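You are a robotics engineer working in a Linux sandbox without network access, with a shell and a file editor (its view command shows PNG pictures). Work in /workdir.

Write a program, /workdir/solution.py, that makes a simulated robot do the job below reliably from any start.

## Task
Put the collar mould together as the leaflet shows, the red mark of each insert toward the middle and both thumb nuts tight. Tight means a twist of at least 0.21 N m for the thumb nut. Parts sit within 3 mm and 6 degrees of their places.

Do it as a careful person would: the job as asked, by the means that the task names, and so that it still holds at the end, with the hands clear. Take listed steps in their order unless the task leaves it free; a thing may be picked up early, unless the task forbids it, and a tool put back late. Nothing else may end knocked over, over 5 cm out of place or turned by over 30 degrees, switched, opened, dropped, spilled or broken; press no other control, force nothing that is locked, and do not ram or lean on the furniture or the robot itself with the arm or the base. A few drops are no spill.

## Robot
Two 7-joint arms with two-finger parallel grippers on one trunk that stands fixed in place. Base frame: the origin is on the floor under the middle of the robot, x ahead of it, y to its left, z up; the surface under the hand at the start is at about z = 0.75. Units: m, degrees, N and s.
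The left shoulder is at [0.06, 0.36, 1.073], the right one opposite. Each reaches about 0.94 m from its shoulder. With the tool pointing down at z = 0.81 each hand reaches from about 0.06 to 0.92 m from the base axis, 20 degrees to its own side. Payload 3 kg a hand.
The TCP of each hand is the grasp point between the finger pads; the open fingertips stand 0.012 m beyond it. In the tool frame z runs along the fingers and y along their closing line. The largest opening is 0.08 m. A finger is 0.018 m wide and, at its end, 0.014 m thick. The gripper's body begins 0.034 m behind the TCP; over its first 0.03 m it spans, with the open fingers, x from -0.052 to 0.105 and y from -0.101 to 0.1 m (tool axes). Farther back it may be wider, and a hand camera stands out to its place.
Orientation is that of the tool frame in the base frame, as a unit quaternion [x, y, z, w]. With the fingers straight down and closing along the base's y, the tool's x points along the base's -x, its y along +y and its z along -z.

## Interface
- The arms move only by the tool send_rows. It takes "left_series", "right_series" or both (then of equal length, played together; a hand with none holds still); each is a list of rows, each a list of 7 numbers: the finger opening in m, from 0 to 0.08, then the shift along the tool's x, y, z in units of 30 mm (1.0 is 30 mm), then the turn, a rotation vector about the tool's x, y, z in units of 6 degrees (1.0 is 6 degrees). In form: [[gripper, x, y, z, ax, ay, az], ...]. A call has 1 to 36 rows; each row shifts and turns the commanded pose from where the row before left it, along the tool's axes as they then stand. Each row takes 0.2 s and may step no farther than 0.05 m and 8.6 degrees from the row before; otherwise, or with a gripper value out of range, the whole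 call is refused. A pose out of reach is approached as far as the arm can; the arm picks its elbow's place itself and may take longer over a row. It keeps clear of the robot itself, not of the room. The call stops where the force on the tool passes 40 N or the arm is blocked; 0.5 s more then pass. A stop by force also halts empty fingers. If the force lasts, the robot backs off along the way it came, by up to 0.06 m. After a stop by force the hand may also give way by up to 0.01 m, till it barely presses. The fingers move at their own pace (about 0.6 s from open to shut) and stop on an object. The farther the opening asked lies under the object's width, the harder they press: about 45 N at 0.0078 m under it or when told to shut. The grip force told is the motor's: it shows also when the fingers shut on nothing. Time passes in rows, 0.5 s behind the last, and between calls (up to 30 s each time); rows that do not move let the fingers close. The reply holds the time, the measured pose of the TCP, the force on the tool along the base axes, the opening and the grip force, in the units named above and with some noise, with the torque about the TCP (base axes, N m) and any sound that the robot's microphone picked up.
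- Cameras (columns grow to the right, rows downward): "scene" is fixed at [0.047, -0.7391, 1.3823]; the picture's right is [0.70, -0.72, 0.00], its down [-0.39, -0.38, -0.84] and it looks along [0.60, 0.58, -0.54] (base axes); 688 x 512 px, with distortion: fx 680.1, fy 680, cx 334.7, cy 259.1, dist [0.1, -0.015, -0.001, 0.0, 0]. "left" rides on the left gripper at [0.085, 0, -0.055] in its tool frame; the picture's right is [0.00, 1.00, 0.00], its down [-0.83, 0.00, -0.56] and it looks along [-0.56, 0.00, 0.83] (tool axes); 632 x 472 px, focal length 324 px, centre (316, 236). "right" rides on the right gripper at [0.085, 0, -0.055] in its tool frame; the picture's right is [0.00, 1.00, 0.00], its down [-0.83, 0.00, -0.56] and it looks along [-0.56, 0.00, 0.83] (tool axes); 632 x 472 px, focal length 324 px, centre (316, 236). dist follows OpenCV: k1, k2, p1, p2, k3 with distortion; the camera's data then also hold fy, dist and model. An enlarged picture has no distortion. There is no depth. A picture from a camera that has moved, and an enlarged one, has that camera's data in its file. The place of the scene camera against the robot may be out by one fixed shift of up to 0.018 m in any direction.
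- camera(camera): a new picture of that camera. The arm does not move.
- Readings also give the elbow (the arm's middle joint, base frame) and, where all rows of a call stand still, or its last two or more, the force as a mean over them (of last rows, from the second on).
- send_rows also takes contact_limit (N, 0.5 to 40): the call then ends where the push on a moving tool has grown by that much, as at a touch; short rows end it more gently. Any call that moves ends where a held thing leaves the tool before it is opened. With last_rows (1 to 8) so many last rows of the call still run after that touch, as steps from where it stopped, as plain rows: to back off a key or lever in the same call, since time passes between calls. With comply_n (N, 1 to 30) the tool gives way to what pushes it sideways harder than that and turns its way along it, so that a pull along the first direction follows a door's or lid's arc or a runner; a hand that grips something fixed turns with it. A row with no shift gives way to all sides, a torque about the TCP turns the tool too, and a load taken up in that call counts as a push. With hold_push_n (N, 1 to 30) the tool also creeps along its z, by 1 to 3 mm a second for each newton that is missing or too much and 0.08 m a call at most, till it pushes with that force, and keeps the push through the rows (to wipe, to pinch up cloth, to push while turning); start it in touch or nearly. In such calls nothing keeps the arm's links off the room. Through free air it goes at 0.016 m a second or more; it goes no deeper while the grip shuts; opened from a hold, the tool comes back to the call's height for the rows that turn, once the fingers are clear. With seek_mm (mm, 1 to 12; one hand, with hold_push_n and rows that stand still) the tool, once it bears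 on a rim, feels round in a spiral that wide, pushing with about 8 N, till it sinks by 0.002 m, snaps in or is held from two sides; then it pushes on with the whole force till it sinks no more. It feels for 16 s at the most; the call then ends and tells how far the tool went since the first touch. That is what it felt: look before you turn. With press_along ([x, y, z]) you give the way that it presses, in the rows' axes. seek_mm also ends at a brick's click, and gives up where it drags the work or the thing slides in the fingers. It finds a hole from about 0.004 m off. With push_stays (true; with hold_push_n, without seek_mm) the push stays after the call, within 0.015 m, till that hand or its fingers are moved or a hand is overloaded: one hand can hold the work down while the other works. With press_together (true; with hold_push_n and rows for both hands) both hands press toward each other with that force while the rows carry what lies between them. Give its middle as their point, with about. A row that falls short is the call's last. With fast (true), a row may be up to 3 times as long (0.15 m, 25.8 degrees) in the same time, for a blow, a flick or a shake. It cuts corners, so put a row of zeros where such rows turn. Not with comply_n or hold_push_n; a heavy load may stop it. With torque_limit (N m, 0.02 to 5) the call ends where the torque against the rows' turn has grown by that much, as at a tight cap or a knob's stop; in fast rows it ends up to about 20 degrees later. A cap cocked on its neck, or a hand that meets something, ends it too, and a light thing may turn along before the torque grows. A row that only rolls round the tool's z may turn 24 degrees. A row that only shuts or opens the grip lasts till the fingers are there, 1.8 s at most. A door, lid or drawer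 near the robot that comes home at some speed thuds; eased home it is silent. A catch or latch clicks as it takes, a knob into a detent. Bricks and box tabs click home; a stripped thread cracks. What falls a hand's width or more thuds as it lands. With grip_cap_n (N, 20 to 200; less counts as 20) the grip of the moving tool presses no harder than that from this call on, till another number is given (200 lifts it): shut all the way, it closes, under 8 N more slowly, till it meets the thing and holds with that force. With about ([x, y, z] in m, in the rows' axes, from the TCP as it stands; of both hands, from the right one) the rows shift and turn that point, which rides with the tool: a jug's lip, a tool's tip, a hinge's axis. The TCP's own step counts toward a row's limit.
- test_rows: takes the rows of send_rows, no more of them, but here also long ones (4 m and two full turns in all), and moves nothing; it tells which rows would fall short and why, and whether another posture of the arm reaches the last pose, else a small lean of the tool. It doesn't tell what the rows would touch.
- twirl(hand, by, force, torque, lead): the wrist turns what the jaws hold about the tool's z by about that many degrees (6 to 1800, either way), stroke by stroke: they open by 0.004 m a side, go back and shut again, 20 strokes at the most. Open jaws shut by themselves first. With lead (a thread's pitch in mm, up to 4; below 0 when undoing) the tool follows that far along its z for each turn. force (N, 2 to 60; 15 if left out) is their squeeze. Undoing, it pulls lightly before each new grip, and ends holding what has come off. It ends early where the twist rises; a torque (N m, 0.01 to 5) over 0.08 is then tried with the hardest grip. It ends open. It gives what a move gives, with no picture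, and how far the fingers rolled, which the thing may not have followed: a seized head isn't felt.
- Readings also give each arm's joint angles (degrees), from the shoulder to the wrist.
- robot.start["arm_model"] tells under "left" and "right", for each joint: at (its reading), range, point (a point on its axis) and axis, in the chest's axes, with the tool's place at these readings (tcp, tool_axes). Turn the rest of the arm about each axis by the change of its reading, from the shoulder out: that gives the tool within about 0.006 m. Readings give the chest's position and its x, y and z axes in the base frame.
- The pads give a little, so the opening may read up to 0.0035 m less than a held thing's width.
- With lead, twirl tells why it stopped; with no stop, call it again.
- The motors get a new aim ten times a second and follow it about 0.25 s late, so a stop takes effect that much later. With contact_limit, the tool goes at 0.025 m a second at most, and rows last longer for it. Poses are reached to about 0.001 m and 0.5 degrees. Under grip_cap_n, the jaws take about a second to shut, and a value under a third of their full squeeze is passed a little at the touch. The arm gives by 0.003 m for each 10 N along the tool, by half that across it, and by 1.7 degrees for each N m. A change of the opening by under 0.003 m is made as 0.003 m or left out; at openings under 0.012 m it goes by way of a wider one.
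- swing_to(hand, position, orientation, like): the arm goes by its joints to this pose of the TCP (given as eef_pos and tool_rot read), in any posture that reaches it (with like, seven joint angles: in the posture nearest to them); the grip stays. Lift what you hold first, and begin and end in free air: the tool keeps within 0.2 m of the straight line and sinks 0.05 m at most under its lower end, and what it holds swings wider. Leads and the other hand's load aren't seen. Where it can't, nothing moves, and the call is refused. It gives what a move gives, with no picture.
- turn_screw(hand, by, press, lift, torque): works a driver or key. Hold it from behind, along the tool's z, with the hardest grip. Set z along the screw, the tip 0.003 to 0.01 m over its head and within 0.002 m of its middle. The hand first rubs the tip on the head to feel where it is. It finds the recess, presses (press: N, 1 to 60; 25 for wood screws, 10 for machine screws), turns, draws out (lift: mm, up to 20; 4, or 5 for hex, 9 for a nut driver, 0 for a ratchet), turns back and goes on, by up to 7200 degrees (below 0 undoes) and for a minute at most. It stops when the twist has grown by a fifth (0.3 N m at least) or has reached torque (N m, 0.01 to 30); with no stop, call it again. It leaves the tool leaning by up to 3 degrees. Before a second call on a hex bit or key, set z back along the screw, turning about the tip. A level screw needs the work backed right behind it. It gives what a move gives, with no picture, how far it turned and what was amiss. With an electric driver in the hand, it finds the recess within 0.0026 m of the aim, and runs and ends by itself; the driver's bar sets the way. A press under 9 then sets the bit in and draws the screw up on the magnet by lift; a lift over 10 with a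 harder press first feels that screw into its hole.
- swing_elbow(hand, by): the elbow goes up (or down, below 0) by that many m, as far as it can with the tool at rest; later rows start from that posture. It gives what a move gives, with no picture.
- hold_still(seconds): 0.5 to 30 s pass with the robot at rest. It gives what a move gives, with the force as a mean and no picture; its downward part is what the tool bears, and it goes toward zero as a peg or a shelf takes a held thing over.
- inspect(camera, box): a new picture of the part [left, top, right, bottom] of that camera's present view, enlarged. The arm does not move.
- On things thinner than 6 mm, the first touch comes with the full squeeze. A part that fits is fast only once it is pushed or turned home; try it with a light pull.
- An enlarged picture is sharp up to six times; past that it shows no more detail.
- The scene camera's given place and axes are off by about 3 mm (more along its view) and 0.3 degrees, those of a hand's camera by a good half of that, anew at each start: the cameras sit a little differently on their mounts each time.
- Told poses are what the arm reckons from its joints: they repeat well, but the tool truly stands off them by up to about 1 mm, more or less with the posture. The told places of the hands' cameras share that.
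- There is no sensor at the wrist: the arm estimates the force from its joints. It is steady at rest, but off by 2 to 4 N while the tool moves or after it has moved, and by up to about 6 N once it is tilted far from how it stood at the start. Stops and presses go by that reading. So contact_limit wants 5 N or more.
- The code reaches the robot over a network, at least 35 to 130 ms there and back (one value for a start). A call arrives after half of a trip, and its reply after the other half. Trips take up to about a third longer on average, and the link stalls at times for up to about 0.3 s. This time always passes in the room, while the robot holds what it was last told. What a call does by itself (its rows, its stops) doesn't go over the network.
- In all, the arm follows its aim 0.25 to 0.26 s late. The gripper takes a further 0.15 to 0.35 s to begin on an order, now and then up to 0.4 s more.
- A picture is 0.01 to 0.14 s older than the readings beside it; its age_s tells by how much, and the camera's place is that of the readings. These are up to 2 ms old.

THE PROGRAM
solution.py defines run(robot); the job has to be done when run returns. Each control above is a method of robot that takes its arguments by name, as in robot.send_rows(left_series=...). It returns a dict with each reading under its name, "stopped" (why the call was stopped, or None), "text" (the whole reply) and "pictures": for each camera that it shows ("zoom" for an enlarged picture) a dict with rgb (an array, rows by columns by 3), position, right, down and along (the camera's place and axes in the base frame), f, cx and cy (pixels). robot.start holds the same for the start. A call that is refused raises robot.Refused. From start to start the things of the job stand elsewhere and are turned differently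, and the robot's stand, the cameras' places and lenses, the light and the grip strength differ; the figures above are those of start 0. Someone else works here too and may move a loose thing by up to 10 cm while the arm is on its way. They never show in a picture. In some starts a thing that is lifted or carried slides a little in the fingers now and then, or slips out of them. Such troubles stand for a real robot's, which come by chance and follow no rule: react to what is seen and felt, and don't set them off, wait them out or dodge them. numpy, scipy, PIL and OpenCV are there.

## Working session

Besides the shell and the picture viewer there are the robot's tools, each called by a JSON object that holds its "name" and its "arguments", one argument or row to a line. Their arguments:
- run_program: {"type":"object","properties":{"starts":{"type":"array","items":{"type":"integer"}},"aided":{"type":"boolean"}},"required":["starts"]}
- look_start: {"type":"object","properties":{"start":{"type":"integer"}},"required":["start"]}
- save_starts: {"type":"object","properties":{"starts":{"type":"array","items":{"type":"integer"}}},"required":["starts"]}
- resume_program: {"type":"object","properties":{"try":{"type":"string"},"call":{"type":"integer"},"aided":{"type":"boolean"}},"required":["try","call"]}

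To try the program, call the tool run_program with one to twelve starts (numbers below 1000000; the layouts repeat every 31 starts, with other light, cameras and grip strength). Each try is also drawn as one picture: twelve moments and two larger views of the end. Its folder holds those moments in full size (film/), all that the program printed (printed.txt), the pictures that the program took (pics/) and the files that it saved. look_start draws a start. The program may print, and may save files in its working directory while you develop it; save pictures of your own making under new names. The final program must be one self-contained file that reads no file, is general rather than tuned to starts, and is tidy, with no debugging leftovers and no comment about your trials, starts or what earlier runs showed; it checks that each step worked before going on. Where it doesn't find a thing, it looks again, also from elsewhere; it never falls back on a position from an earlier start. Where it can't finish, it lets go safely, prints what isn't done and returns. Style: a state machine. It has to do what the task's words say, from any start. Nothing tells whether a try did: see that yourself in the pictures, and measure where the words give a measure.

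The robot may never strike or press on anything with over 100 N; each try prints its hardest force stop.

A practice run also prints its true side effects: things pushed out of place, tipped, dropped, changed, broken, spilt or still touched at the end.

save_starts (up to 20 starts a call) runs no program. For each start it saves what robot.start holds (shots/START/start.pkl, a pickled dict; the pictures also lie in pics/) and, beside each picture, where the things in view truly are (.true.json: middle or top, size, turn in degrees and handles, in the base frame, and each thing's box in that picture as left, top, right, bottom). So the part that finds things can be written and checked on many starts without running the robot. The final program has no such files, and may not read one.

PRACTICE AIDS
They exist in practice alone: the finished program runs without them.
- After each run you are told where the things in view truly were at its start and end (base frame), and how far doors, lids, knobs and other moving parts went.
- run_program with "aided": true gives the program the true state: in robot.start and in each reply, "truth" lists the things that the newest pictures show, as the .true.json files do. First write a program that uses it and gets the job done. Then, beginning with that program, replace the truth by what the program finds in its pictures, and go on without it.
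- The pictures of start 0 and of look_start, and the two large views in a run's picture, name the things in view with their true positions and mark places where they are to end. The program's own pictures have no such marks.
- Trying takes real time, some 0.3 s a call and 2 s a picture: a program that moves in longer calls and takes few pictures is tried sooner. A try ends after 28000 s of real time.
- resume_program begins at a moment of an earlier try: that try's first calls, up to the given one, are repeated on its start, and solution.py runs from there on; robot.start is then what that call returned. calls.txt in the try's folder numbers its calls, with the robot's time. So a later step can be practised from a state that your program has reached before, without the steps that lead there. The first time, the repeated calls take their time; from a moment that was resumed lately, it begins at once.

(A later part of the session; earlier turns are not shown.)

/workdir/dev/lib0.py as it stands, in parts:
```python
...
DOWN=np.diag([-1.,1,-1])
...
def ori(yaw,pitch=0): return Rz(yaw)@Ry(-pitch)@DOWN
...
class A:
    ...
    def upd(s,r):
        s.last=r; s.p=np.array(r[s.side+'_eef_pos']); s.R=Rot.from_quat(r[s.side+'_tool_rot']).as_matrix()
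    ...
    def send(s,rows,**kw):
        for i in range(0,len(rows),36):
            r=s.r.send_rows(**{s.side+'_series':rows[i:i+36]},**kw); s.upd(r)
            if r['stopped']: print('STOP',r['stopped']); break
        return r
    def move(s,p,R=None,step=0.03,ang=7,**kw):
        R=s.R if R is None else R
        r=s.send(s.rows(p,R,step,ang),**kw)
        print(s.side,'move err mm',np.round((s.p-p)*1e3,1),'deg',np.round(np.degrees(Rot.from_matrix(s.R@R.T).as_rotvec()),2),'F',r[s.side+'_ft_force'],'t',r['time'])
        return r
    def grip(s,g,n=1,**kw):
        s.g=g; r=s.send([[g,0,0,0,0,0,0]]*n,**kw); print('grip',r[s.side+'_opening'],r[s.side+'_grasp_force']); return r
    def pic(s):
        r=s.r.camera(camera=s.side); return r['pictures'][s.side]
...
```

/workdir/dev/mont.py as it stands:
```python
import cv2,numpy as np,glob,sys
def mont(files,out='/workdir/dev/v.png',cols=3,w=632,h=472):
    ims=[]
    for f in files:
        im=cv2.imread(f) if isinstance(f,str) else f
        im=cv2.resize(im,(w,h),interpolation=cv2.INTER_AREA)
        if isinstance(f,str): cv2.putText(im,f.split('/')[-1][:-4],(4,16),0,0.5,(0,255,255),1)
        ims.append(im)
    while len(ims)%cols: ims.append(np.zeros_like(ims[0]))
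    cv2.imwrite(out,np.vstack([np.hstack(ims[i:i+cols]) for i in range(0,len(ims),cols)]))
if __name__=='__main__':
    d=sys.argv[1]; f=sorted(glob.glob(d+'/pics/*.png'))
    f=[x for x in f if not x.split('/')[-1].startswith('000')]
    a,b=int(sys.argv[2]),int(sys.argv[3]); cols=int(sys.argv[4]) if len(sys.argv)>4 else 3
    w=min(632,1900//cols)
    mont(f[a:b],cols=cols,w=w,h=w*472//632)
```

View /workdir/dev/v.png

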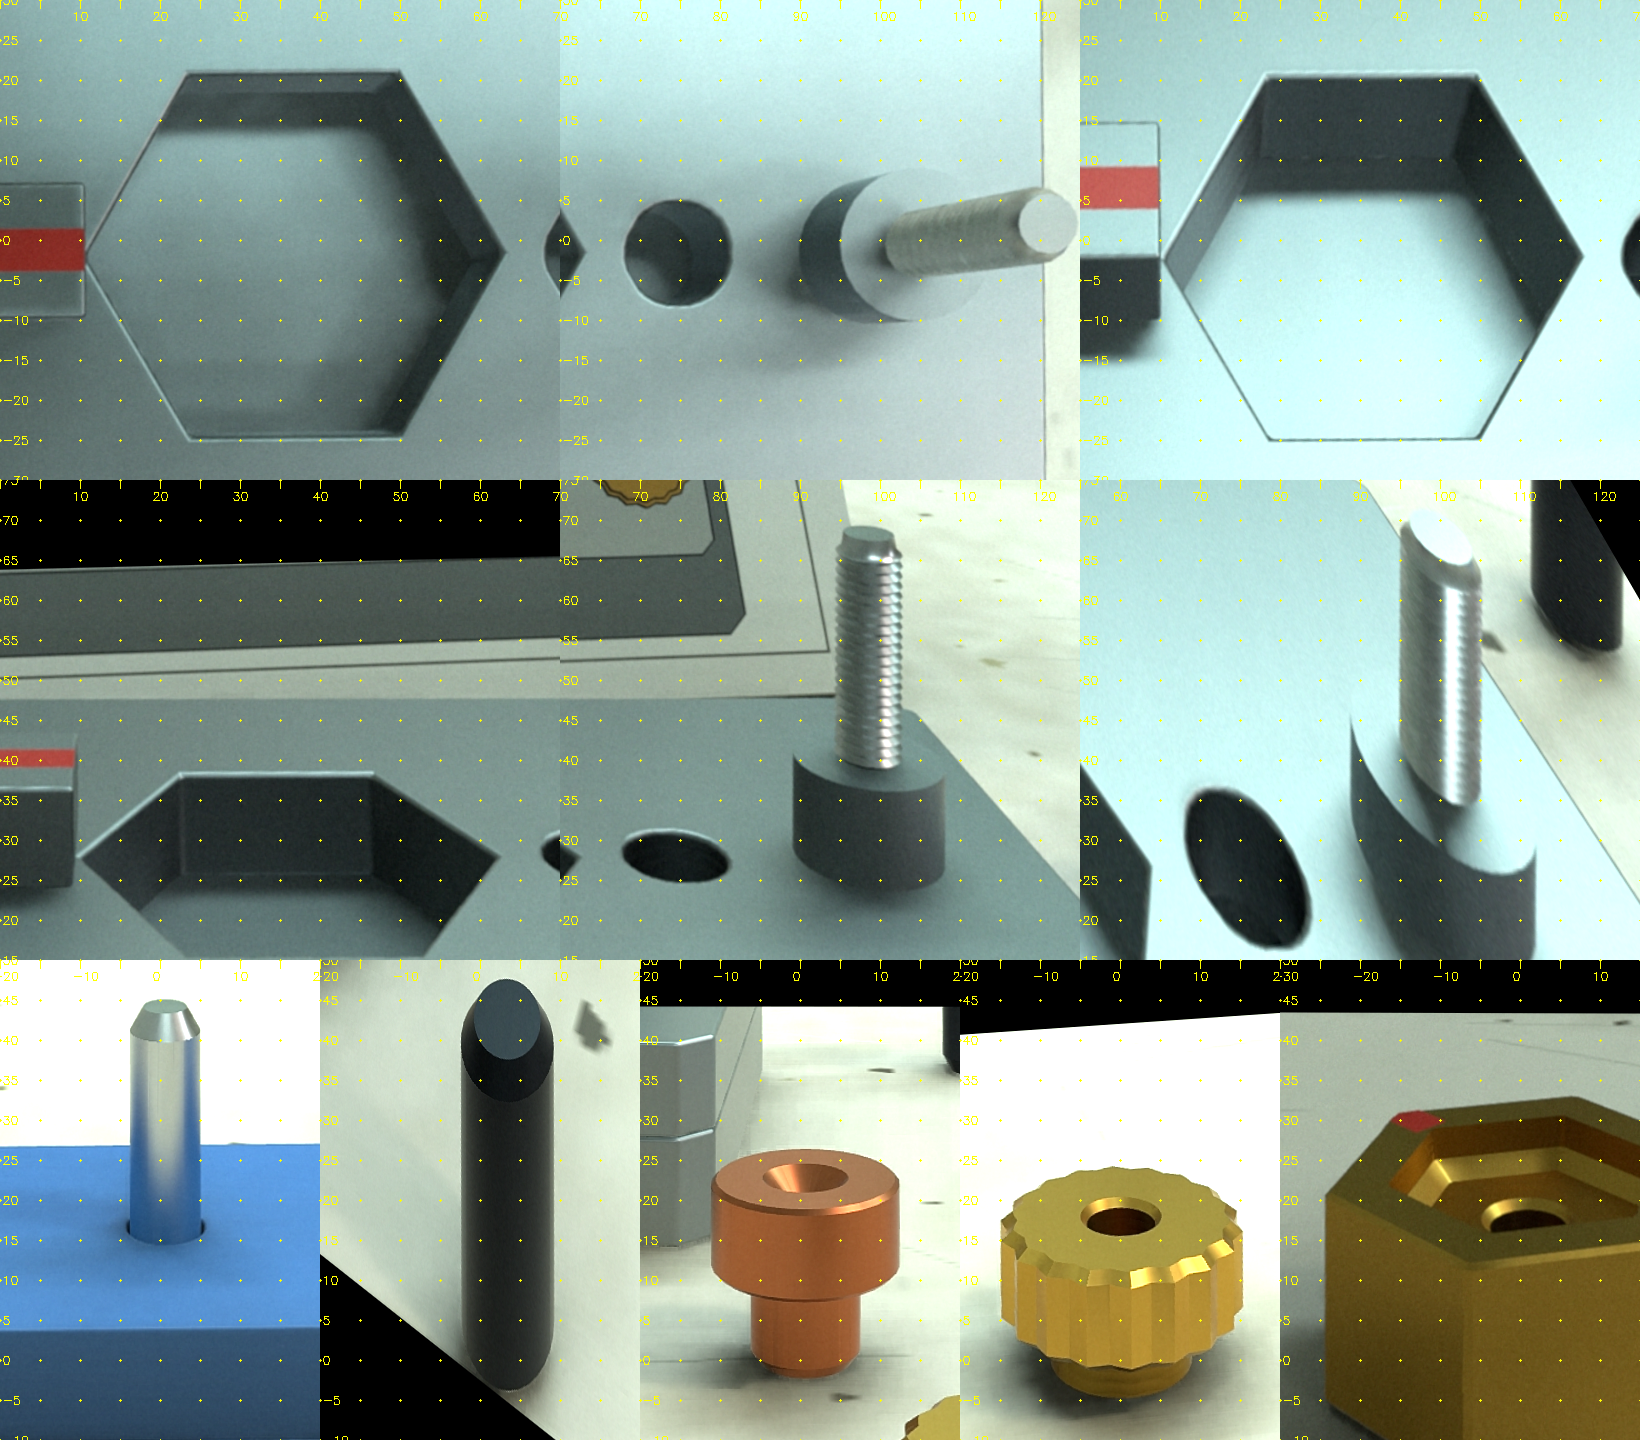

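```bash
cd /workdir; cat > dev/truth.py <<'E'
import json,numpy as np
def truth(s):
    th={}
    for c in ['scene','left','right']:
        for t in json.load(open(f'/workdir/shots/{s}/pics/000_{c}.true.json'))['things']:
            th[(t['name'],tuple(t['centre']))]=t
    return list(th.values())
E
cd dev; python3 - <<'E'
from truth import *
SL=np.array([.06,.36]);SR=np.array([.06,-.36])
for s in range(31):
    T=truth(s); b=[t for t in T if t['name']=='mould base'][0]
    a=np.radians(b['yaw']);c=np.array(b['centre'][:2]);e=np.array([np.cos(a),np.sin(a)])
    d=lambda p:'%.2f/%.2f'%(np.linalg.norm(p-SL),np.linalg.norm(p-SR))
    far=[(t['name'],round(min(np.linalg.norm(np.array(t['centre'][:2])-S) for S in (SL,SR)),3)) for t in T if t['name'] not in('leaflet','mould base','pin block')]
    print(s,c,b['yaw'],' '.join(d(c+k*e) for k in (-.1,0,.1)),[f for f in far if f[1]>.79])
E
cd ..; cat > dev/e3.py <<'E'
def run(robot):
    T=robot.start['truth']
    get=lambda n:[t for t in T if t['name']==n]
    L=A(robot,'left'); Rr=A(robot,'right')
    b=get('mould base')[0]; base=np.array(b['centre']); 
    # does a row start at the commanded or at the measured pose?
    for i in range(6):
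        r=Rr.send([[0.08,0,0,0,0,0,0]]); print(r['right_eef_pos'],r['right_tool_rot'],r['time'])
    for i in range(6):
        r=Rr.send([[0.08,0.01,0,0,0.02,0,0]]); print(r['right_eef_pos'],r['right_tool_rot'],r['time'])
    # look at the other gripper
    Rr.move(np.array([0.5,-0.25,0.95]),ori(0))
    L.move(np.array([0.42,0.2,0.97]),ori(-90,45)); L.pic()
    Rr.move(Rr.p,ori(90)); L.pic()
    Rr.move(Rr.p,ori(0)); 
    Rr.move(np.array([0.45,-0.4,0.95]),ori(0))
    yaw=b['yaw']+180
    L.move(np.array([base[0],base[1],0.9]),ori(yaw))
    L.grip(0.04)
    L.move(np.array([base[0],base[1],0.80]),ori(yaw)); L.pic()
    L.move(np.array([base[0],base[1],0.794]),ori(yaw))
    L.grip(0.0); L.pic()
    for i in range(7):
        r=L.move(L.p+[-0.01,0,0],step=0.005); print([t for t in r['truth'] if t['name']=='mould base'])
        if r['stopped']: print(r['text']); break
    L.pic()
    L.grip(0.04)
    L.move(L.p+[0,0,0.1])
E
cat dev/lib0.py dev/e3.py > solution.py
```

```text
0 [ 0.618 -0.022] -171.0 0.75/0.75 0.68/0.65 0.61/0.56 []
1 [ 0.757 -0.129] -24.0 0.75/0.66 0.85/0.73 0.95/0.81 [('cavity insert', np.float64(0.853)), ('cavity insert', np.float64(0.856)), ('guide pin', np.float64(0.803)), ('thumb nut', np.float64(0.797))]
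2 [ 0.694 -0.025] -82.0 0.68/0.76 0.74/0.72 0.81/0.69 [('cavity insert', np.float64(0.792))]
3 [ 0.672 -0.081] -90.0 0.70/0.72 0.75/0.67 0.82/0.64 []
4 [0.597 0.012] -35.0 0.54/0.63 0.64/0.65 0.74/0.69 []
5 [ 0.59  -0.032] 101.0 0.74/0.60 0.66/0.62 0.59/0.67 []
6 [0.743 0.004] -90.0 0.73/0.83 0.77/0.77 0.82/0.73 []
7 [0.657 0.048] -80.0 0.62/0.77 0.67/0.72 0.74/0.69 []
8 [ 0.745 -0.02 ] -163.0 0.86/0.86 0.78/0.76 0.72/0.67 []
9 [0.708 0.093] -70.0 0.64/0.82 0.70/0.79 0.77/0.77 []
10 [0.798 0.057] -84.0 0.76/0.89 0.80/0.85 0.85/0.81 [('guide pin', np.float64(0.819)), ('cavity insert', np.float64(0.892))]
11 [0.808 0.057] -74.0 0.75/0.88 0.81/0.86 0.87/0.84 [('cavity insert', np.float64(0.792)), ('guide pin', np.float64(0.806)), ('thumb nut', np.float64(0.809))]
12 [0.66  0.171] 168.0 0.73/0.86 0.63/0.80 0.53/0.75 []
13 [0.758 0.067] -95.0 0.73/0.88 0.76/0.82 0.79/0.76 []
14 [ 0.645 -0.043] -13.0 0.62/0.59 0.71/0.67 0.80/0.74 []
15 [0.599 0.031] 6.0 0.56/0.58 0.63/0.67 0.71/0.75 []
16 [0.758 0.018] 158.0 0.88/0.86 0.78/0.79 0.68/0.73 [('cavity insert', np.float64(0.824))]
17 [0.712 0.054] 81.0 0.75/0.71 0.72/0.77 0.70/0.84 [('guide pin', np.float64(0.837)), ('thumb nut', np.float64(0.799))]
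18 [0.643 0.062] 50.0 0.64/0.62 0.65/0.72 0.68/0.82 []
19 [ 0.691 -0.045] -152.0 0.80/0.81 0.75/0.71 0.71/0.61 [('thumb nut', np.float64(0.805))]
20 [ 0.632 -0.051] -99.0 0.67/0.72 0.70/0.65 0.75/0.59 []
21 [0.745 0.165] -92.0 0.70/0.93 0.71/0.86 0.74/0.80 [('guide pin', np.float64(0.83))]
22 [0.798 0.14 ] -78.0 0.73/0.93 0.77/0.89 0.82/0.86 [('guide pin', np.float64(0.799))]
23 [0.557 0.066] 118.0 0.66/0.64 0.58/0.65 0.49/0.68 []
24 [ 0.667 -0.139] 179.0 0.87/0.74 0.79/0.65 0.71/0.55 [('cavity insert', np.float64(0.806))]
25 [0.734 0.105] 83.0 0.75/0.76 0.72/0.82 0.70/0.89 []
26 [ 0.522 -0.032] -95.0 0.55/0.64 0.61/0.57 0.67/0.51 []
27 [0.651 0.109] 163.0 0.74/0.82 0.64/0.75 0.54/0.70 []
28 [0.685 0.042] -94.0 0.67/0.81 0.70/0.74 0.75/0.69 []
29 [ 0.7   -0.005] -1.0 0.65/0.65 0.74/0.73 0.83/0.82 []
30 [ 0.561 -0.052] -77.0 0.57/0.63 0.65/0.59 0.73/0.56 [('cavity insert', np.float64(0.809))]
```

{"name": "run_program", "arguments": {
  "starts": [0],
  "aided": true
}}

```text
start 0: the program ran to its end; ended at 43 s after 36 calls; force stops 0; side effects: none; picture: runs/006_start0/film.png
truly, at the start (base frame, m): mould base middle [0.618, -0.022, 0.785], turned -171.0 degrees; cavity insert middle [0.708, 0.147, 0.763], turned -9.0 degrees; core pin middle [0.574, -0.211, 0.774], turned -67.0 degrees; guide pin middle [0.652, -0.431, 0.77], turned 163.0 degrees; cavity insert middle [0.631, 0.192, 0.763], turned 97.0 degrees; core pin middle [0.59, -0.246, 0.774], turned -67.0 degrees; guide pin middle [0.73, -0.332, 0.77], turned 75.0 degrees; cover plate middle [0.522, 0.239, 0.756], turned -98.0 degrees; sprue bush middle [0.617, -0.54, 0.761], turned -39.0 degrees; thumb nut middle [0.493, -0.287, 0.759], turned 87.0 degrees; thumb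 nut middle [0.603, -0.449, 0.759], turned -137.0 degrees; pin block middle [0.607, -0.288, 0.758], turned -67.0 degrees; leaflet middle [0.865, -0.107, 0.883], turned -91.0 degrees
truly, at the end (base frame, m): mould base middle [0.553, -0.021, 0.785], turned -171.0 degrees; cavity insert middle [0.708, 0.147, 0.763], turned -9.0 degrees; core pin middle [0.574, -0.211, 0.774], turned -67.0 degrees; guide pin middle [0.652, -0.431, 0.77], turned 163.0 degrees; cavity insert middle [0.631, 0.192, 0.763], turned 97.0 degrees; core pin middle [0.59, -0.246, 0.774], turned -67.0 degrees; guide pin middle [0.73, -0.332, 0.77], turned 75.0 degrees; cover plate middle [0.522, 0.239, 0.756], turned -98.0 degrees; sprue bush middle [0.617, -0.54, 0.761], turned -39.0 degrees; thumb nut middle [0.493, -0.287, 0.759], turned 87.0 degrees; thumb nut middle [0.603, -0.449, 0.759], turned -137.0 degrees; pin block middle [0.607, -0.288, 0.758], turned -67.0 degrees; leaflet middle [0.865, -0.107, 0.883], turned -91.0 degrees
, -0.4244, 1.0168] [0.0, 1.0, -0.004, 0.0] 8.7
[0.5299, -0.4244, 1.0168] [0.0, 1.0, -0.004, 0.0] 9.5
right move err mm [ 0.1 -0.6 -0.7] deg [-0.57  0.   -0.11] F [-0.2, -0.2, 0.8] t 11.4
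left move err mm [ 0.1 -0.4  0.4] deg [-0.33 -0.11 -0.04] F [-0.3, -0.4, -0.7] t 15.0
right move err mm [ 0.4  0.3 -0.1] deg [ 0.32 -0.    0.4 ] F [0.2, -0.5, -0.5] t 18.2
right move err mm [-0.1  0.4  0.6] deg [-0.23  0.   -0.46] F [0.2, -0.4, -0.1] t 21.4
right move err mm [-0.1 -0.5 -0.8] deg [ 0.23 -0.34  0.23] F [0.2, 0.3, 0.6] t 23.2
left move err mm [ 0.4  1.2 -1.2] deg [0.34 0.03 0.29] F [0.6, -0.9, 0.4] t 26.9
grip 0.04 0.1
left move err mm [-0.3  0.6  0.6] deg [-0.36  0.2   0.18] F [-1.0, -1.5, -0.7] t 29.4
left move err mm [ 0.2  0.  -0.6] deg [ 0.02 -0.23 -0.28] F [0.0, -0.2, -1.9] t 30.2
grip 0.0159 44.5
left move err mm [ 5.1  0.5 -0.1] deg [-0.2  -0.36 -0.  ] F [15.0, -0.2, -0.4] t 32.5
[{'name': 'mould base', 'centre': [0.613, -0.021, 0.785], 'size': [0.24, 0.096, 0.07], 'yaw': -171.0, 'tilt': 0, 'foot_top_z': [0.75, 0.82]}]
left move err mm [-0.6  0.3  0. ] deg [ 0.12 -0.11  0.11] F [11.5, -0.9, -1.5] t 33.7
[{'name': 'mould base', 'centre': [0.603, -0.021, 0.785], 'size': [0.24, 0.096, 0.07], 'yaw': -171.0, 'tilt': 0, 'foot_top_z': [0.75, 0.82]}]
left move err mm [-0.9  0.2  0.2] deg [0.11 0.01 0.  ] F [10.2, 2.4, -0.8] t 34.8
[{'name': 'mould base', 'centre': [0.592, -0.021, 0.785], 'size': [0.24, 0.096, 0.07], 'yaw': -171.0, 'tilt': 0, 'foot_top_z': [0.75, 0.82]}]
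left move err mm [ 0.5 -0.3  0.2] deg [-0.11 -0.01 -0.  ] F [9.6, -0.6, -1.6] t 36.0
[{'name': 'mould base', 'centre': [0.582, -0.021, 0.785], 'size': [0.24, 0.096, 0.07], 'yaw': -171.0, 'tilt': 0, 'foot_top_z': [0.75, 0.82]}]
left move err mm [ 1.1 -0.4 -0.1] deg [ 0.12 -0.11 -0.11] F [14.3, 0.1, -0.8] t 37.1
[{'name': 'mould base', 'centre': [0.574, -0.021, 0.785], 'size': [0.24, 0.096, 0.07], 'yaw': -171.0, 'tilt': 0, 'foot_top_z': [0.75, 0.82]}]
left move err mm [-0.8  0.3  0.2] deg [-0.12  0.11 -0.  ] F [11.0, 0.9, -1.0] t 38.3
[{'name': 'mould base', 'centre': [0.563, -0.021, 0.785], 'size': [0.24, 0.096, 0.07], 'yaw': -171.0, 'tilt': 0, 'foot_top_z': [0.75, 0.82]}]
left move err mm [ 0.2  0.2 -0.2] deg [-0.   -0.    0.11] F [10.2, 0.6, -1.8] t 39.4
[{'name': 'mould base', 'centre': [0.553, -0.021, 0.785], 'size': [0.24, 0.096, 0.07], 'yaw': -171.0, 'tilt': 0, 'foot_top_z': [0.75, 0.82]}]
grip 0.04 0.0
left move err mm [-4.4 -2.2 -0.6] deg [ 0.19  0.47 -0.11] F [-1.4, -1.6, -0.8] t 42.5
```

```bash
cd /workdir; head -14 runs/006_start0/printed.txt; python3 dev/mont.py runs/006_start0 0 6 3
```

```text
[0.532, -0.4246, 1.017] [0.0, 1.0, 0.0, 0.0] 1.3
[0.532, -0.4246, 1.017] [0.0, 1.0, 0.0, 0.0] 2.0
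[0.532, -0.4246, 1.017] [0.0, 1.0, 0.0, 0.001] 2.8
[0.532, -0.4246, 1.017] [0.0, 1.0, 0.0, 0.0] 3.5
[0.532, -0.4246, 1.017] [0.0, 1.0, 0.0, 0.0] 4.2
[0.532, -0.4246, 1.017] [0.0, 1.0, 0.0, 0.0] 5.0
[0.532, -0.4246, 1.017] [0.0, 1.0, 0.0, 0.0] 5.8
[0.532, -0.4246, 1.017] [0.0, 1.0, 0.0, 0.001] 6.5
[0.5314, -0.4245, 1.0169] [0.0, 1.0, 0.0, 0.001] 7.2
[0.5313, -0.4245, 1.0169] [0.001, 1.0, -0.004, 0.0] 8.0
[0.5314, -0.4244, 1.0168] [0.0, 1.0, -0.004, 0.0] 8.7
[0.5299, -0.4244, 1.0168] [0.0, 1.0, -0.004, 0.0] 9.5
right move err mm [ 0.1 -0.6 -0.7] deg [-0.57  0.   -0.11] F [-0.2, -0.2, 0.8] t 11.4
left move err mm [ 0.1 -0.4  0.4] deg [-0.33 -0.11 -0.04] F [-0.3, -0.4, -0.7] t 15.0
```

View /workdir/dev/v.png

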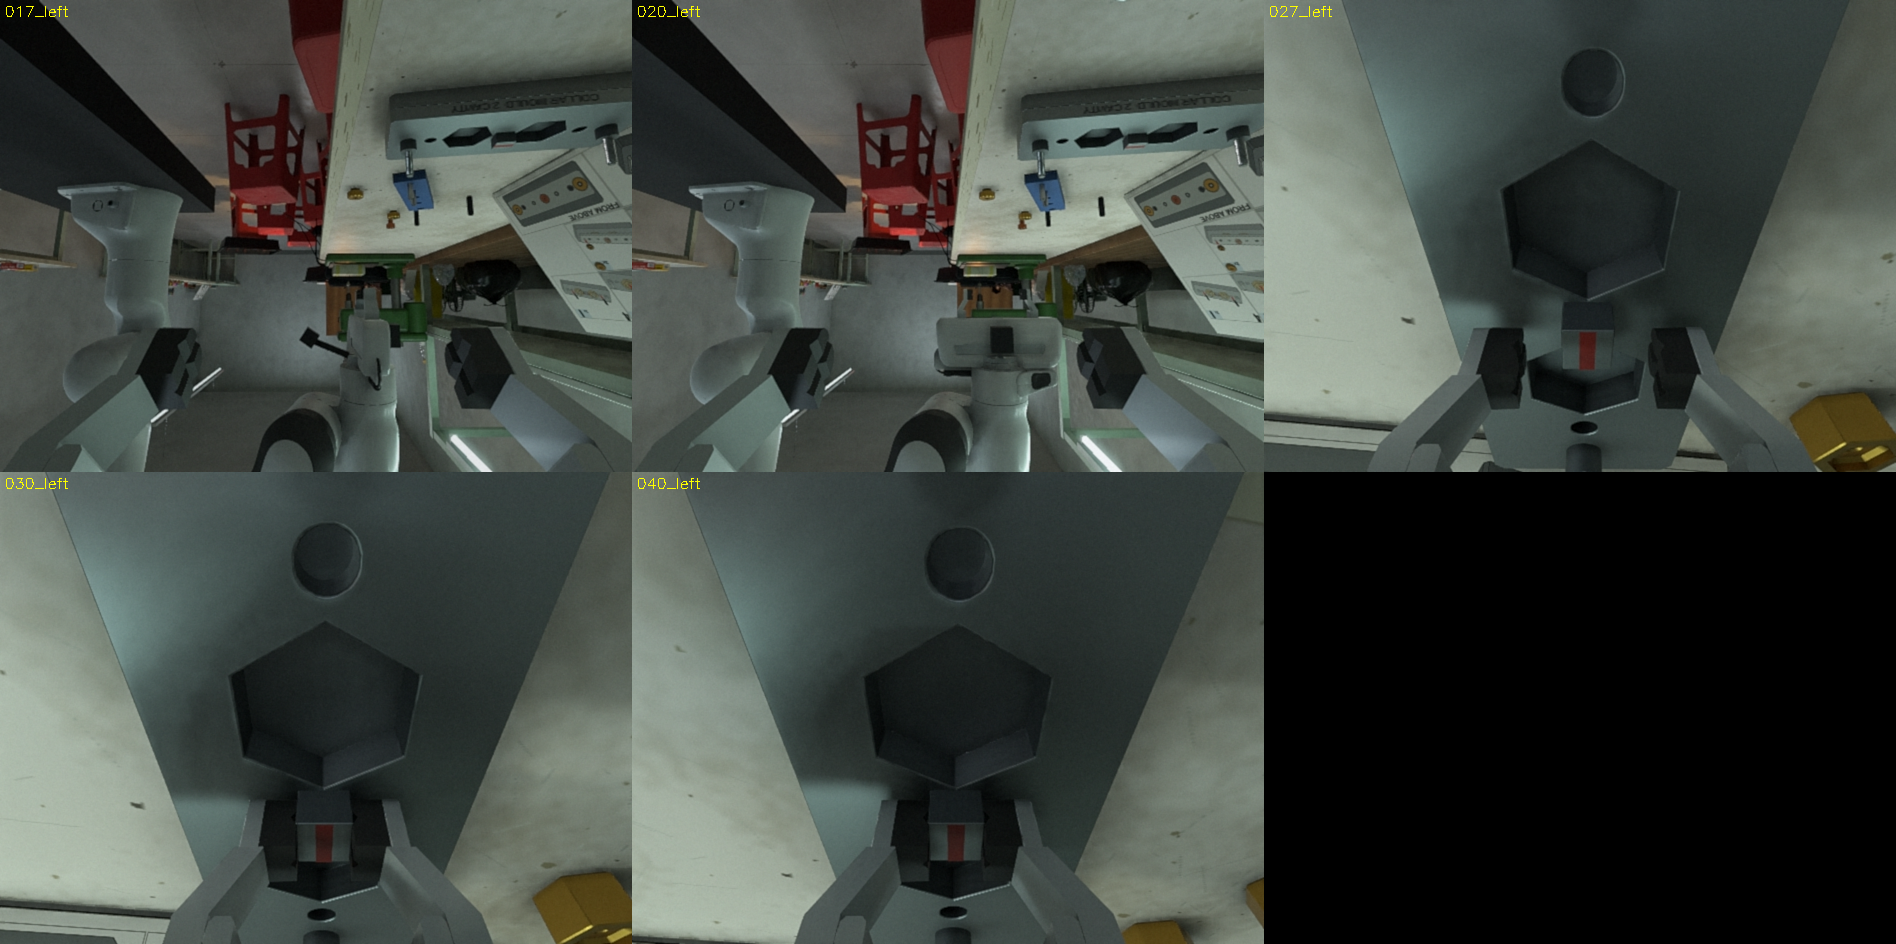

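```bash
cd /workdir; cat > dev/e4.py <<'E'
def run(robot):
    import time
    Rr=A(robot,'right')
    cp,cR=Rr.p.copy(),DOWN.copy()
    log=[]
    def go(p,R=DOWN,step=0.03,extra=0,tag=''):
        nonlocal cp,cR
        Rr.p,Rr.R=cp,cR
        rows=Rr.rows(p,R,step)+[[0.08,0,0,0,0,0,0]]*extra
        r=Rr.send(rows); cp,cR=np.array(p),R
        print(tag,np.round((Rr.p-p)*1e3,1),np.round(np.degrees(Rot.from_matrix(Rr.R@R.T).as_rotvec()),2),r['right_joint angles'],r['time'])
    P=np.array([0.6,-0.2,0.86])
    go(P,tag='first')
    r=robot.hold_still(seconds=2); Rr.upd(r); print('held',np.round((Rr.p-P)*1e3,1))
    for k in range(3):
        go(P+[0,0,0.01],tag='up10'); go(P,tag='down')
    for k in range(3):
        go(P+[0,0,0.01],tag='up10'); go(P,step=0.002,tag='down slow')
    for k in range(2):
        go(P+[0,0,0.04],tag='up40'); go(P,tag='down')
    for k in range(10):
        go(P+[0,0,-0.002*(k+1)],tag='down2')
    P=P+[0,0,-0.02]
    for k in range(10):
        go(P+[0,0.0004*(k+1),0],tag='y.4')
    for k in range(8):
        go(P+[0.0004*(k+1),0.004,0],tag='x.4')
    for k in range(8):
        go(P,ori(0.2*(k+1)),tag='yaw.2')
E
cat dev/lib0.py dev/e4.py > solution.py
```

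```text
(no output)
```

{"name": "run_program", "arguments": {
  "starts": [0],
  "aided": true
}}

```text
start 0: the program ran to its end; ended at 48 s after 54 calls; force stops 0; side effects: none; picture: runs/007_start0/film.png
truly, at the start (base frame, m): mould base middle [0.618, -0.022, 0.785], turned -171.0 degrees; cavity insert middle [0.708, 0.147, 0.763], turned -9.0 degrees; core pin middle [0.574, -0.211, 0.774], turned -67.0 degrees; guide pin middle [0.652, -0.431, 0.77], turned 163.0 degrees; cavity insert middle [0.631, 0.192, 0.763], turned 97.0 degrees; core pin middle [0.59, -0.246, 0.774], turned -67.0 degrees; guide pin middle [0.73, -0.332, 0.77], turned 75.0 degrees; cover plate middle [0.522, 0.239, 0.756], turned -98.0 degrees; sprue bush middle [0.617, -0.54, 0.761], turned -39.0 degrees; thumb nut middle [0.493, -0.287, 0.759], turned 87.0 degrees; thumb nut middle [0.603, -0.449, 0.759], turned -137.0 degrees; pin block middle [0.607, -0.288, 0.758], turned -67.0 degrees; leaflet middle [0.865, -0.107, 0.883], turned -91.0 degrees
truly, at the end (base frame, m): mould base middle [0.618, -0.022, 0.785], turned -171.0 degrees; cavity insert middle [0.708, 0.147, 0.763], turned -9.0 degrees; core pin middle [0.574, -0.211, 0.774], turned -67.0 degrees; guide pin middle [0.652, -0.431, 0.77], turned 163.0 degrees; cavity insert middle [0.631, 0.192, 0.763], turned 97.0 degrees; core pin middle [0.59, -0.246, 0.774], turned -67.0 degrees; guide pin middle [0.73, -0.332, 0.77], turned 75.0 degrees; cover plate middle [0.522, 0.239, 0.756], turned -98.0 degrees; sprue bush middle [0.617, -0.54, 0.761], turned -39.0 degrees; thumb nut middle [0.493, -0.287, 0.759], turned 87.0 degrees; thumb nut middle [0.603, -0.449, 0.759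], turned -137.0 degrees; pin block middle [0.607, -0.288, 0.758], turned -67.0 degrees; leaflet middle [0.865, -0.107, 0.883], turned -91.0 degrees
 0.] [7.4, 23.3, 8.8, 124.4, -6.5, 32.7, 21.1] 26.1
down2 [ 0.2  0.8 -0.7] [ 0.   -0.11  0.  ] [7.5, 23.5, 8.8, 124.4, -6.6, 32.5, 21.1] 26.8
down2 [ 0.4  0.9 -0.4] [ 0.   -0.11  0.  ] [7.5, 23.8, 8.7, 124.3, -6.6, 32.2, 21.2] 27.6
down2 [ 0.4  0.6 -0.3] [ 0.   -0.11  0.  ] [7.6, 24.0, 8.7, 124.3, -6.7, 32.0, 21.2] 28.3
y.4 [ 0.3  0.2 -0.3] [ 0.   -0.11  0.  ] [7.6, 24.0, 8.7, 124.3, -6.7, 32.0, 21.2] 29.1
y.4 [ 0.4 -0.3 -0.4] [0. 0. 0.] [7.6, 24.0, 8.7, 124.3, -6.7, 32.0, 21.2] 29.8
y.4 [ 0.3  0.9 -0.4] [0. 0. 0.] [7.7, 24.1, 8.7, 124.2, -6.7, 32.1, 21.4] 30.6
y.4 [ 0.3  0.5 -0.5] [0. 0. 0.] [7.7, 24.1, 8.7, 124.2, -6.7, 32.1, 21.4] 31.3
y.4 [ 0.3  0.1 -0.5] [0. 0. 0.] [7.7, 24.1, 8.7, 124.2, -6.7, 32.1, 21.4] 32.1
y.4 [ 0.3 -0.3 -0.5] [0. 0. 0.] [7.7, 24.1, 8.7, 124.2, -6.7, 32.1, 21.4] 32.8
y.4 [ 0.6  0.3 -0.5] [0. 0. 0.] [7.8, 24.2, 8.7, 124.1, -6.7, 32.1, 21.5] 33.5
y.4 [ 0.2  0.7 -0.4] [ 0.   -0.11  0.  ] [7.9, 24.1, 8.7, 124.2, -6.7, 32.1, 21.6] 34.3
y.4 [ 0.2  0.3 -0.3] [ 0.   -0.11  0.  ] [7.8, 24.1, 8.7, 124.2, -6.7, 32.1, 21.6] 35.0
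y.4 [ 0.6  0.4 -0.7] [0. 0. 0.] [7.9, 24.2, 8.7, 124.0, -6.8, 32.2, 21.6] 35.8
x.4 [ 0.3  0.4 -0.7] [0. 0. 0.] [7.9, 24.2, 8.7, 124.0, -6.8, 32.2, 21.6] 36.5
x.4 [-0.1  0.4 -0.6] [ 0.   -0.11  0.  ] [7.9, 24.2, 8.7, 124.0, -6.8, 32.2, 21.6] 37.3
x.4 [-0.5  0.4 -0.7] [0. 0. 0.] [7.9, 24.2, 8.7, 124.0, -6.8, 32.2, 21.6] 38.0
x.4 [ 0.6  0.3 -0.7] [0. 0. 0.] [7.9, 24.4, 8.7, 123.7, -6.8, 32.3, 21.6] 38.8
x.4 [ 0.2  0.4 -0.5] [0. 0. 0.] [7.9, 24.4, 8.7, 123.7, -6.8, 32.3, 21.6] 39.5
x.4 [-0.2  0.4 -0.6] [0. 0. 0.] [7.9, 24.4, 8.7, 123.7, -6.8, 32.3, 21.6] 40.3
x.4 [ 0.6  0.6 -0.4] [0. 0. 0.] [7.9, 24.6, 8.7, 123.4, -6.8, 32.4, 21.5] 41.0
x.4 [ 0.2  0.7 -0.4] [0. 0. 0.] [7.9, 24.6, 8.7, 123.4, -6.8, 32.4, 21.5] 41.8
yaw.2 [ 0.4  0.2 -0.2] [ 0.   -0.11 -0.2 ] [7.5, 24.0, 8.7, 124.4, -6.6, 32.0, 21.1] 42.5
yaw.2 [ 0.4  0.2 -0.1] [ 0.   -0.11  0.06] [7.5, 24.0, 8.8, 124.3, -6.7, 32.0, 20.7] 43.3
yaw.2 [ 0.4  0.2 -0.2] [ 0.   -0.11 -0.14] [7.5, 24.0, 8.8, 124.4, -6.7, 32.0, 20.7] 44.0
yaw.2 [ 0.4  0.2 -0.2] [ 0.   -0.11 -0.34] [7.5, 24.0, 8.8, 124.4, -6.7, 32.0, 20.7] 44.8
yaw.2 [ 0.4  0.2 -0.1] [ 0.   -0.11  0.03] [7.4, 24.0, 8.9, 124.3, -6.8, 32.0, 20.2] 45.5
yaw.2 [ 0.4  0.3 -0.2] [ 0.   -0.11 -0.17] [7.4, 24.0, 8.9, 124.3, -6.8, 32.0, 20.2] 46.3
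yaw.2 [ 0.4  0.2 -0.1] [ 0.   -0.11  0.09] [7.3, 24.0, 8.9, 124.3, -6.9, 32.0, 19.8] 47.0
yaw.2 [ 0.4  0.2 -0.2] [ 0.   -0.11 -0.11] [7.3, 24.0, 8.9, 124.3, -6.9, 32.0, 19.8] 47.8
```

```bash
cd /workdir; cat $(ls -d runs/* | tail -1)/printed.txt | head -30
```

```text
first [0.4 0.2 0. ] [-0.11  0.   -0.11] [6.9, 21.5, 9.5, 124.4, -6.3, 34.6, 21.0] 2.6
held [ 0.3  0.3 -0.1]
up10 [0.  0.2 0.5] [ 0.   -0.11  0.  ] [6.6, 20.2, 9.8, 124.6, -5.8, 35.6, 20.6] 5.9
down [ 0.1  0.2 -0.2] [0. 0. 0.] [6.8, 21.5, 9.5, 124.5, -6.2, 34.4, 20.8] 6.6
up10 [ 0.3  0.1 -0.8] [0. 0. 0.] [6.7, 20.3, 9.7, 124.6, -5.8, 35.5, 20.6] 7.3
down [0.6 0.4 0. ] [0. 0. 0.] [6.9, 21.5, 9.5, 124.4, -6.2, 34.5, 20.8] 8.1
up10 [ 0.6  0.1 -0.6] [ 0.   -0.11  0.  ] [6.7, 20.3, 9.7, 124.5, -5.8, 35.5, 20.6] 8.8
down [0.5 0.2 0. ] [0. 0. 0.] [6.9, 21.5, 9.5, 124.4, -6.1, 34.4, 20.8] 9.6
up10 [ 0.5  0.1 -0.3] [ 0.   -0.11  0.  ] [6.7, 20.3, 9.7, 124.5, -5.8, 35.5, 20.5] 10.3
down slow [ 0.5  0.2 -0.1] [0. 0. 0.] [6.9, 21.5, 9.4, 124.5, -6.1, 34.4, 20.8] 12.1
up10 [ 0.5  0.2 -0.8] [ 0.   -0.11  0.  ] [6.7, 20.3, 9.6, 124.5, -5.8, 35.5, 20.5] 12.8
down slow [ 0.1  0.4 -0.5] [0. 0. 0.] [6.9, 21.5, 9.4, 124.5, -6.1, 34.3, 20.8] 14.6
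up10 [ 0.2  0.2 -0.3] [ 0.   -0.11  0.  ] [6.8, 20.3, 9.6, 124.6, -5.8, 35.5, 20.5] 15.3
down slow [ 0.2  0.2 -0.9] [0. 0. 0.] [7.0, 21.6, 9.4, 124.5, -6.1, 34.3, 20.8] 17.1
up40 [-0.2  0.3 -0.4] [ 0.   -0.11  0.  ] [6.5, 16.7, 10.1, 124.4, -4.6, 39.1, 19.8] 18.0
down [ 0.1  0.3 -0.8] [0. 0. 0.] [7.1, 21.6, 9.3, 124.5, -6.0, 34.3, 20.7] 19.0
up40 [ 0.2  0.3 -1. ] [ 0.   -0.11  0.  ] [6.6, 16.9, 10.0, 124.3, -4.6, 39.1, 19.7] 19.9
down [-0.1  1.  -0.6] [0. 0. 0.] [7.2, 21.5, 9.2, 124.5, -6.0, 34.3, 20.7] 20.9
down2 [ 0.   0.7 -0.6] [0. 0. 0.] [7.2, 21.8, 9.2, 124.5, -6.1, 34.1, 20.8] 21.6
down2 [ 0.4  0.5 -0.2] [ 0.   -0.11  0.  ] [7.2, 22.0, 9.1, 124.5, -6.1, 33.9, 20.8] 22.4
down2 [ 0.1  0.5 -0.2] [0. 0. 0.] [7.3, 22.3, 9.1, 124.5, -6.2, 33.6, 20.8] 23.1
down2 [ 0.5  0.7 -0.6] [0. 0. 0.] [7.3, 22.5, 9.0, 124.4, -6.3, 33.4, 20.9] 23.8
down2 [ 0.2  0.5 -0.3] [0. 0. 0.] [7.4, 22.8, 9.0, 124.4, -6.3, 33.2, 20.9] 24.6
down2 [ 0.2  0.4 -0.3] [0. 0. 0.] [7.4, 23.0, 8.9, 124.4, -6.4, 33.0, 21.0] 25.3
down2 [ 0.3  0.6 -0.4] [0. 0. 0.] [7.4, 23.3, 8.8, 124.4, -6.5, 32.7, 21.1] 26.1
down2 [ 0.2  0.8 -0.7] [ 0.   -0.11  0.  ] [7.5, 23.5, 8.8, 124.4, -6.6, 32.5, 21.1] 26.8
down2 [ 0.4  0.9 -0.4] [ 0.   -0.11  0.  ] [7.5, 23.8, 8.7, 124.3, -6.6, 32.2, 21.2] 27.6
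down2 [ 0.4  0.6 -0.3] [ 0.   -0.11  0.  ] [7.6, 24.0, 8.7, 124.3, -6.7, 32.0, 21.2] 28.3
y.4 [ 0.3  0.2 -0.3] [ 0.   -0.11  0.  ] [7.6, 24.0, 8.7, 124.3, -6.7, 32.0, 21.2] 29.1
y.4 [ 0.4 -0.3 -0.4] [0. 0. 0.] [7.6, 24.0, 8.7, 124.3, -6.7, 32.0, 21.2] 29.8
```

```bash
cd /workdir; cat > dev/lib1.py <<'E'
import numpy as np, cv2, pickle
from scipy.spatial.transform import Rotation as Rot
DOWN=np.diag([-1.,1,-1])
def Rz(d): return Rot.from_euler('z',d,degrees=True).as_matrix()
def Ry(d): return Rot.from_euler('y',d,degrees=True).as_matrix()
def ori(yaw,pitch=0): return Rz(yaw)@Ry(-pitch)@DOWN
def wrap(a): return (a+180)%360-180
SH=[]
Z=np.array([0,0,1.])
class A:
    def __init__(s,robot,side):
        s.r=robot; s.side=side; s.g=0.08; s.upd(robot.start); s.sync(); s.yaw=0
    def sync(s): s.cp,s.cR=s.p.copy(),s.R.copy()
    def upd(s,r):
        s.last=r; s.p=np.array(r[s.side+'_eef_pos']); s.R=Rot.from_quat(r[s.side+'_tool_rot']).as_matrix()
    def rows(s,p,R,step=0.03,ang=7):
        p=np.array(p,float); rv=Rot.from_matrix(s.cR.T@R).as_rotvec()
        n=int(max(1,np.ceil(np.linalg.norm(p-s.cp)/step),np.ceil(np.degrees(np.linalg.norm(rv))/ang)))
        out=[]; Rc=s.cR.copy()
        for i in range(n):
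            d=Rc.T@(p-s.cp)/n
            out.append([s.g]+list(d/0.03)+list(np.degrees(rv)/n/6))
            Rc=Rc@Rot.from_rotvec(rv/n).as_matrix()
        return [[float(x) for x in r] for r in out]
    def send(s,rows,**kw):
        for i in range(0,len(rows),36):
            r=s.r.send_rows(**{s.side+'_series':rows[i:i+36]},**kw); s.upd(r)
            if r['stopped']: print('STOP',r['stopped']); break
        s.extra(r)
        return r
    def extra(s,r):
        for k in r:
            if not k.startswith(('left_','right_','chest','left joints','right joints')) and k not in('stopped','text','time','truth','pictures'): print('   >>',k,r[k])
    def move(s,p,R=None,step=0.03,ang=7,tag='',**kw):
        R=s.cR if R is None else R; p=np.array(p,float)
        r=s.send(s.rows(p,R,step,ang),**kw); s.cp,s.cR=p,R
        print(s.side,tag,'z %.1f err'%((s.p[2]-.75)*1e3),np.round((s.p-p)*1e3,1),np.round(np.degrees(Rot.from_matrix(s.R@R.T).as_rotvec()),1),'F',r[s.side+'_ft_force'],'o',r[s.side+'_opening'],'t',r['time'])
        if r['stopped'] or (np.linalg.norm(s.p-p)>0.0015 and np.linalg.norm(r[s.side+'_ft_force'])<4): s.sync()
        return r
    def go(s,p,yaw,pitch=0,**kw):
        while abs(yaw-s.yaw)>150:
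            s.yaw+=np.sign(yaw-s.yaw)*100; s.move(s.cp,ori(s.yaw,pitch))
        s.yaw=yaw; return s.move(p,ori(yaw,pitch),**kw)
    def grip(s,g,n=1,**kw):
        s.g=g; r=s.send([[g,0,0,0,0,0,0]]*n,**kw); print('grip',r[s.side+'_opening'],r[s.side+'_grasp_force'],r[s.side+'_ft_force']); return r
    def pic(s,tag=''):
        r=s.r.camera(camera=s.side); p=r['pictures'][s.side]; SH.append((tag,p,s.p.copy(),s.R.copy(),r.get('truth'))); s.truth=r.get('truth'); return p
    def campose(s):
        ax=s.R@np.array([[0,1,0],[-.8262,0,-.5633],[-.5633,0,.8262]]).T
        return s.p+s.R@[.085,0,-.055],ax
    def zoom(s,pt,rad,tag=''):
        c,ax=s.campose(); q=ax.T@(np.array(pt)-c); u,v=np.array([316,236])+323.7*q[:2]/q[2]; h=max(323.7*rad/q[2],39.4)
        b=[u-h*632/472,v-h,u+h*632/472,v+h]
        b=[int(max(0,b[0])),int(max(0,b[1])),int(min(632,b[2])),int(min(472,b[3]))]
        r=s.r.inspect(camera=s.side,box=b); p=r['pictures']['zoom']; SH.append((tag,p,s.p.copy(),s.R.copy(),r.get('truth'))); s.truth=r.get('truth'); return p
def W(xy,z): return np.array([xy[0],xy[1],0.75+z/1000])
E
cat > dev/e5.py <<'E'
def run(robot):
    try: run2(robot)
    finally: pickle.dump(SH,open('sh.pkl','wb'))
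def run2(robot):
    T=robot.start['truth']
    get=lambda n:[t for t in T if t['name']==n]
    L=A(robot,'left'); Rr=A(robot,'right')
    def base():
        r=robot.camera(camera='scene'); b=[t for t in r['truth'] if t['name']=='mould base'][0]
        print('TRUTH',[(t['name'],t['centre'],t['yaw'],t['tilt']) for t in r['truth'] if np.hypot(t['centre'][0]-b['centre'][0],t['centre'][1]-b['centre'][1])<.11])
        y=(b['yaw']+90)%180-90
        return np.array(b['centre']),y,Rz(y)[:,0]
    def pick(a,c,yaw,z,op,tag):
        a.g=op; a.go(W(c,110),yaw); a.go(W(c,z+35),yaw); a.zoom(W(c,z-10),0.035,tag+' before')
        a.go(W(c,z),yaw,step=0.01); a.zoom(a.p,0.035,tag+' around'); a.grip(0.0); a.go(W(c,110),yaw); a.zoom(a.p+a.R@[0,0,.01],0.035,tag+' held')
    def place(a,c,yaw,zh,zs,op,tag):
        a.go(W(c,110),yaw); a.go(W(c,zh),yaw); a.pic(tag+' hover'); a.zoom(a.p+a.R@[0,0,.025],0.04,tag+' hover')
        a.go(W(c,zs-3),yaw,step=0.003,contact_limit=8,tag='down')
        if a.p[2]>W(c,zs+3)[2]:
            print('seek'); r=a.send([[a.g,0,0,0,0,0,0]]*5,hold_push_n=10,seek_mm=3); print(a.p,r[a.side+'_ft_force']); a.sync()
        a.zoom(a.p+a.R@[0,0,.015],0.04,tag+' down')
        if op: a.grip(op); a.go(W(c,110),yaw)
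    Rr.go([0.45,-0.45,0.95],0)
    for t,sg in zip(get('cavity insert'),(1,-1)):
        b,by,e=base()
        yaw=wrap(t['yaw']); yaw2=wrap(by+(180 if sg>0 else 0)); print('yaws',yaw,yaw2)
        if abs(yaw2)>90: yaw,yaw2=wrap(yaw+180),wrap(yaw2+180)
        if yaw>90: yaw-=360
        if yaw<-215: yaw+=180; yaw2-=180
        pick(L,t['centre'],yaw,28,0.06,'insert')
        place(L,b+e*sg*0.037,yaw2,62,44,0.056,'insert')
    L.go([0.45,0.35,0.95],0)
    for t,sg in zip(get('core pin'),(1,-1)):
        b,by,e=base()
        pick(Rr,t['centre'],t['yaw'],45,0.022,'core')
        place(Rr,b+e*sg*0.037,by,87,57,0.02,'core')
    for t,sg in zip(get('guide pin'),(1,-1)):
        b,by,e=base()
        pick(Rr,t['centre'],0,36,0.026,'guide')
        place(Rr,b+e*sg*0.0745,by,70,52,0.022,'guide')
    Rr.go([0.45,-0.45,0.95],0)
    b,by,e=base(); t=get('cover plate')[0]
    pick(L,t['centre'],t['yaw'],14,0.075,'plate')
    place(L,b,by,90,56,0.07,'plate')
    L.go([0.45,0.35,0.95],0)
    b,by,e=base(); t=get('sprue bush')[0]
    pick(Rr,t['centre'],0,25,0.04,'bush')
    place(Rr,b,by,84,68,0.034,'bush')
    for t,sg in zip(get('thumb nut'),(1,-1)):
        b,by,e=base()
        pick(Rr,t['centre'],0,19,0.046,'nut')
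        place(Rr,b+e*sg*0.0995,by,94,85,None,'nut')
        for k in range(5):
            r=robot.twirl(hand='right',by=1800,force=15,torque=0.3,lead=1.25); Rr.upd(r); Rr.sync(); print(r['text'] if k==0 else (Rr.p,r['stopped'],r['time'])); Rr.extra(r)
            Rr.zoom(Rr.p,0.04,'twirled')
            if r['stopped']: break
        Rr.g=0.046; Rr.move(Rr.p+[0,0,.06]); Rr.go(Rr.p,0)
    Rr.go(W(b-[.05,0,0],180),0); Rr.pic('end')
    base()
E
cat dev/lib1.py dev/e5.py > solution.py
```

```text
(no output)
```

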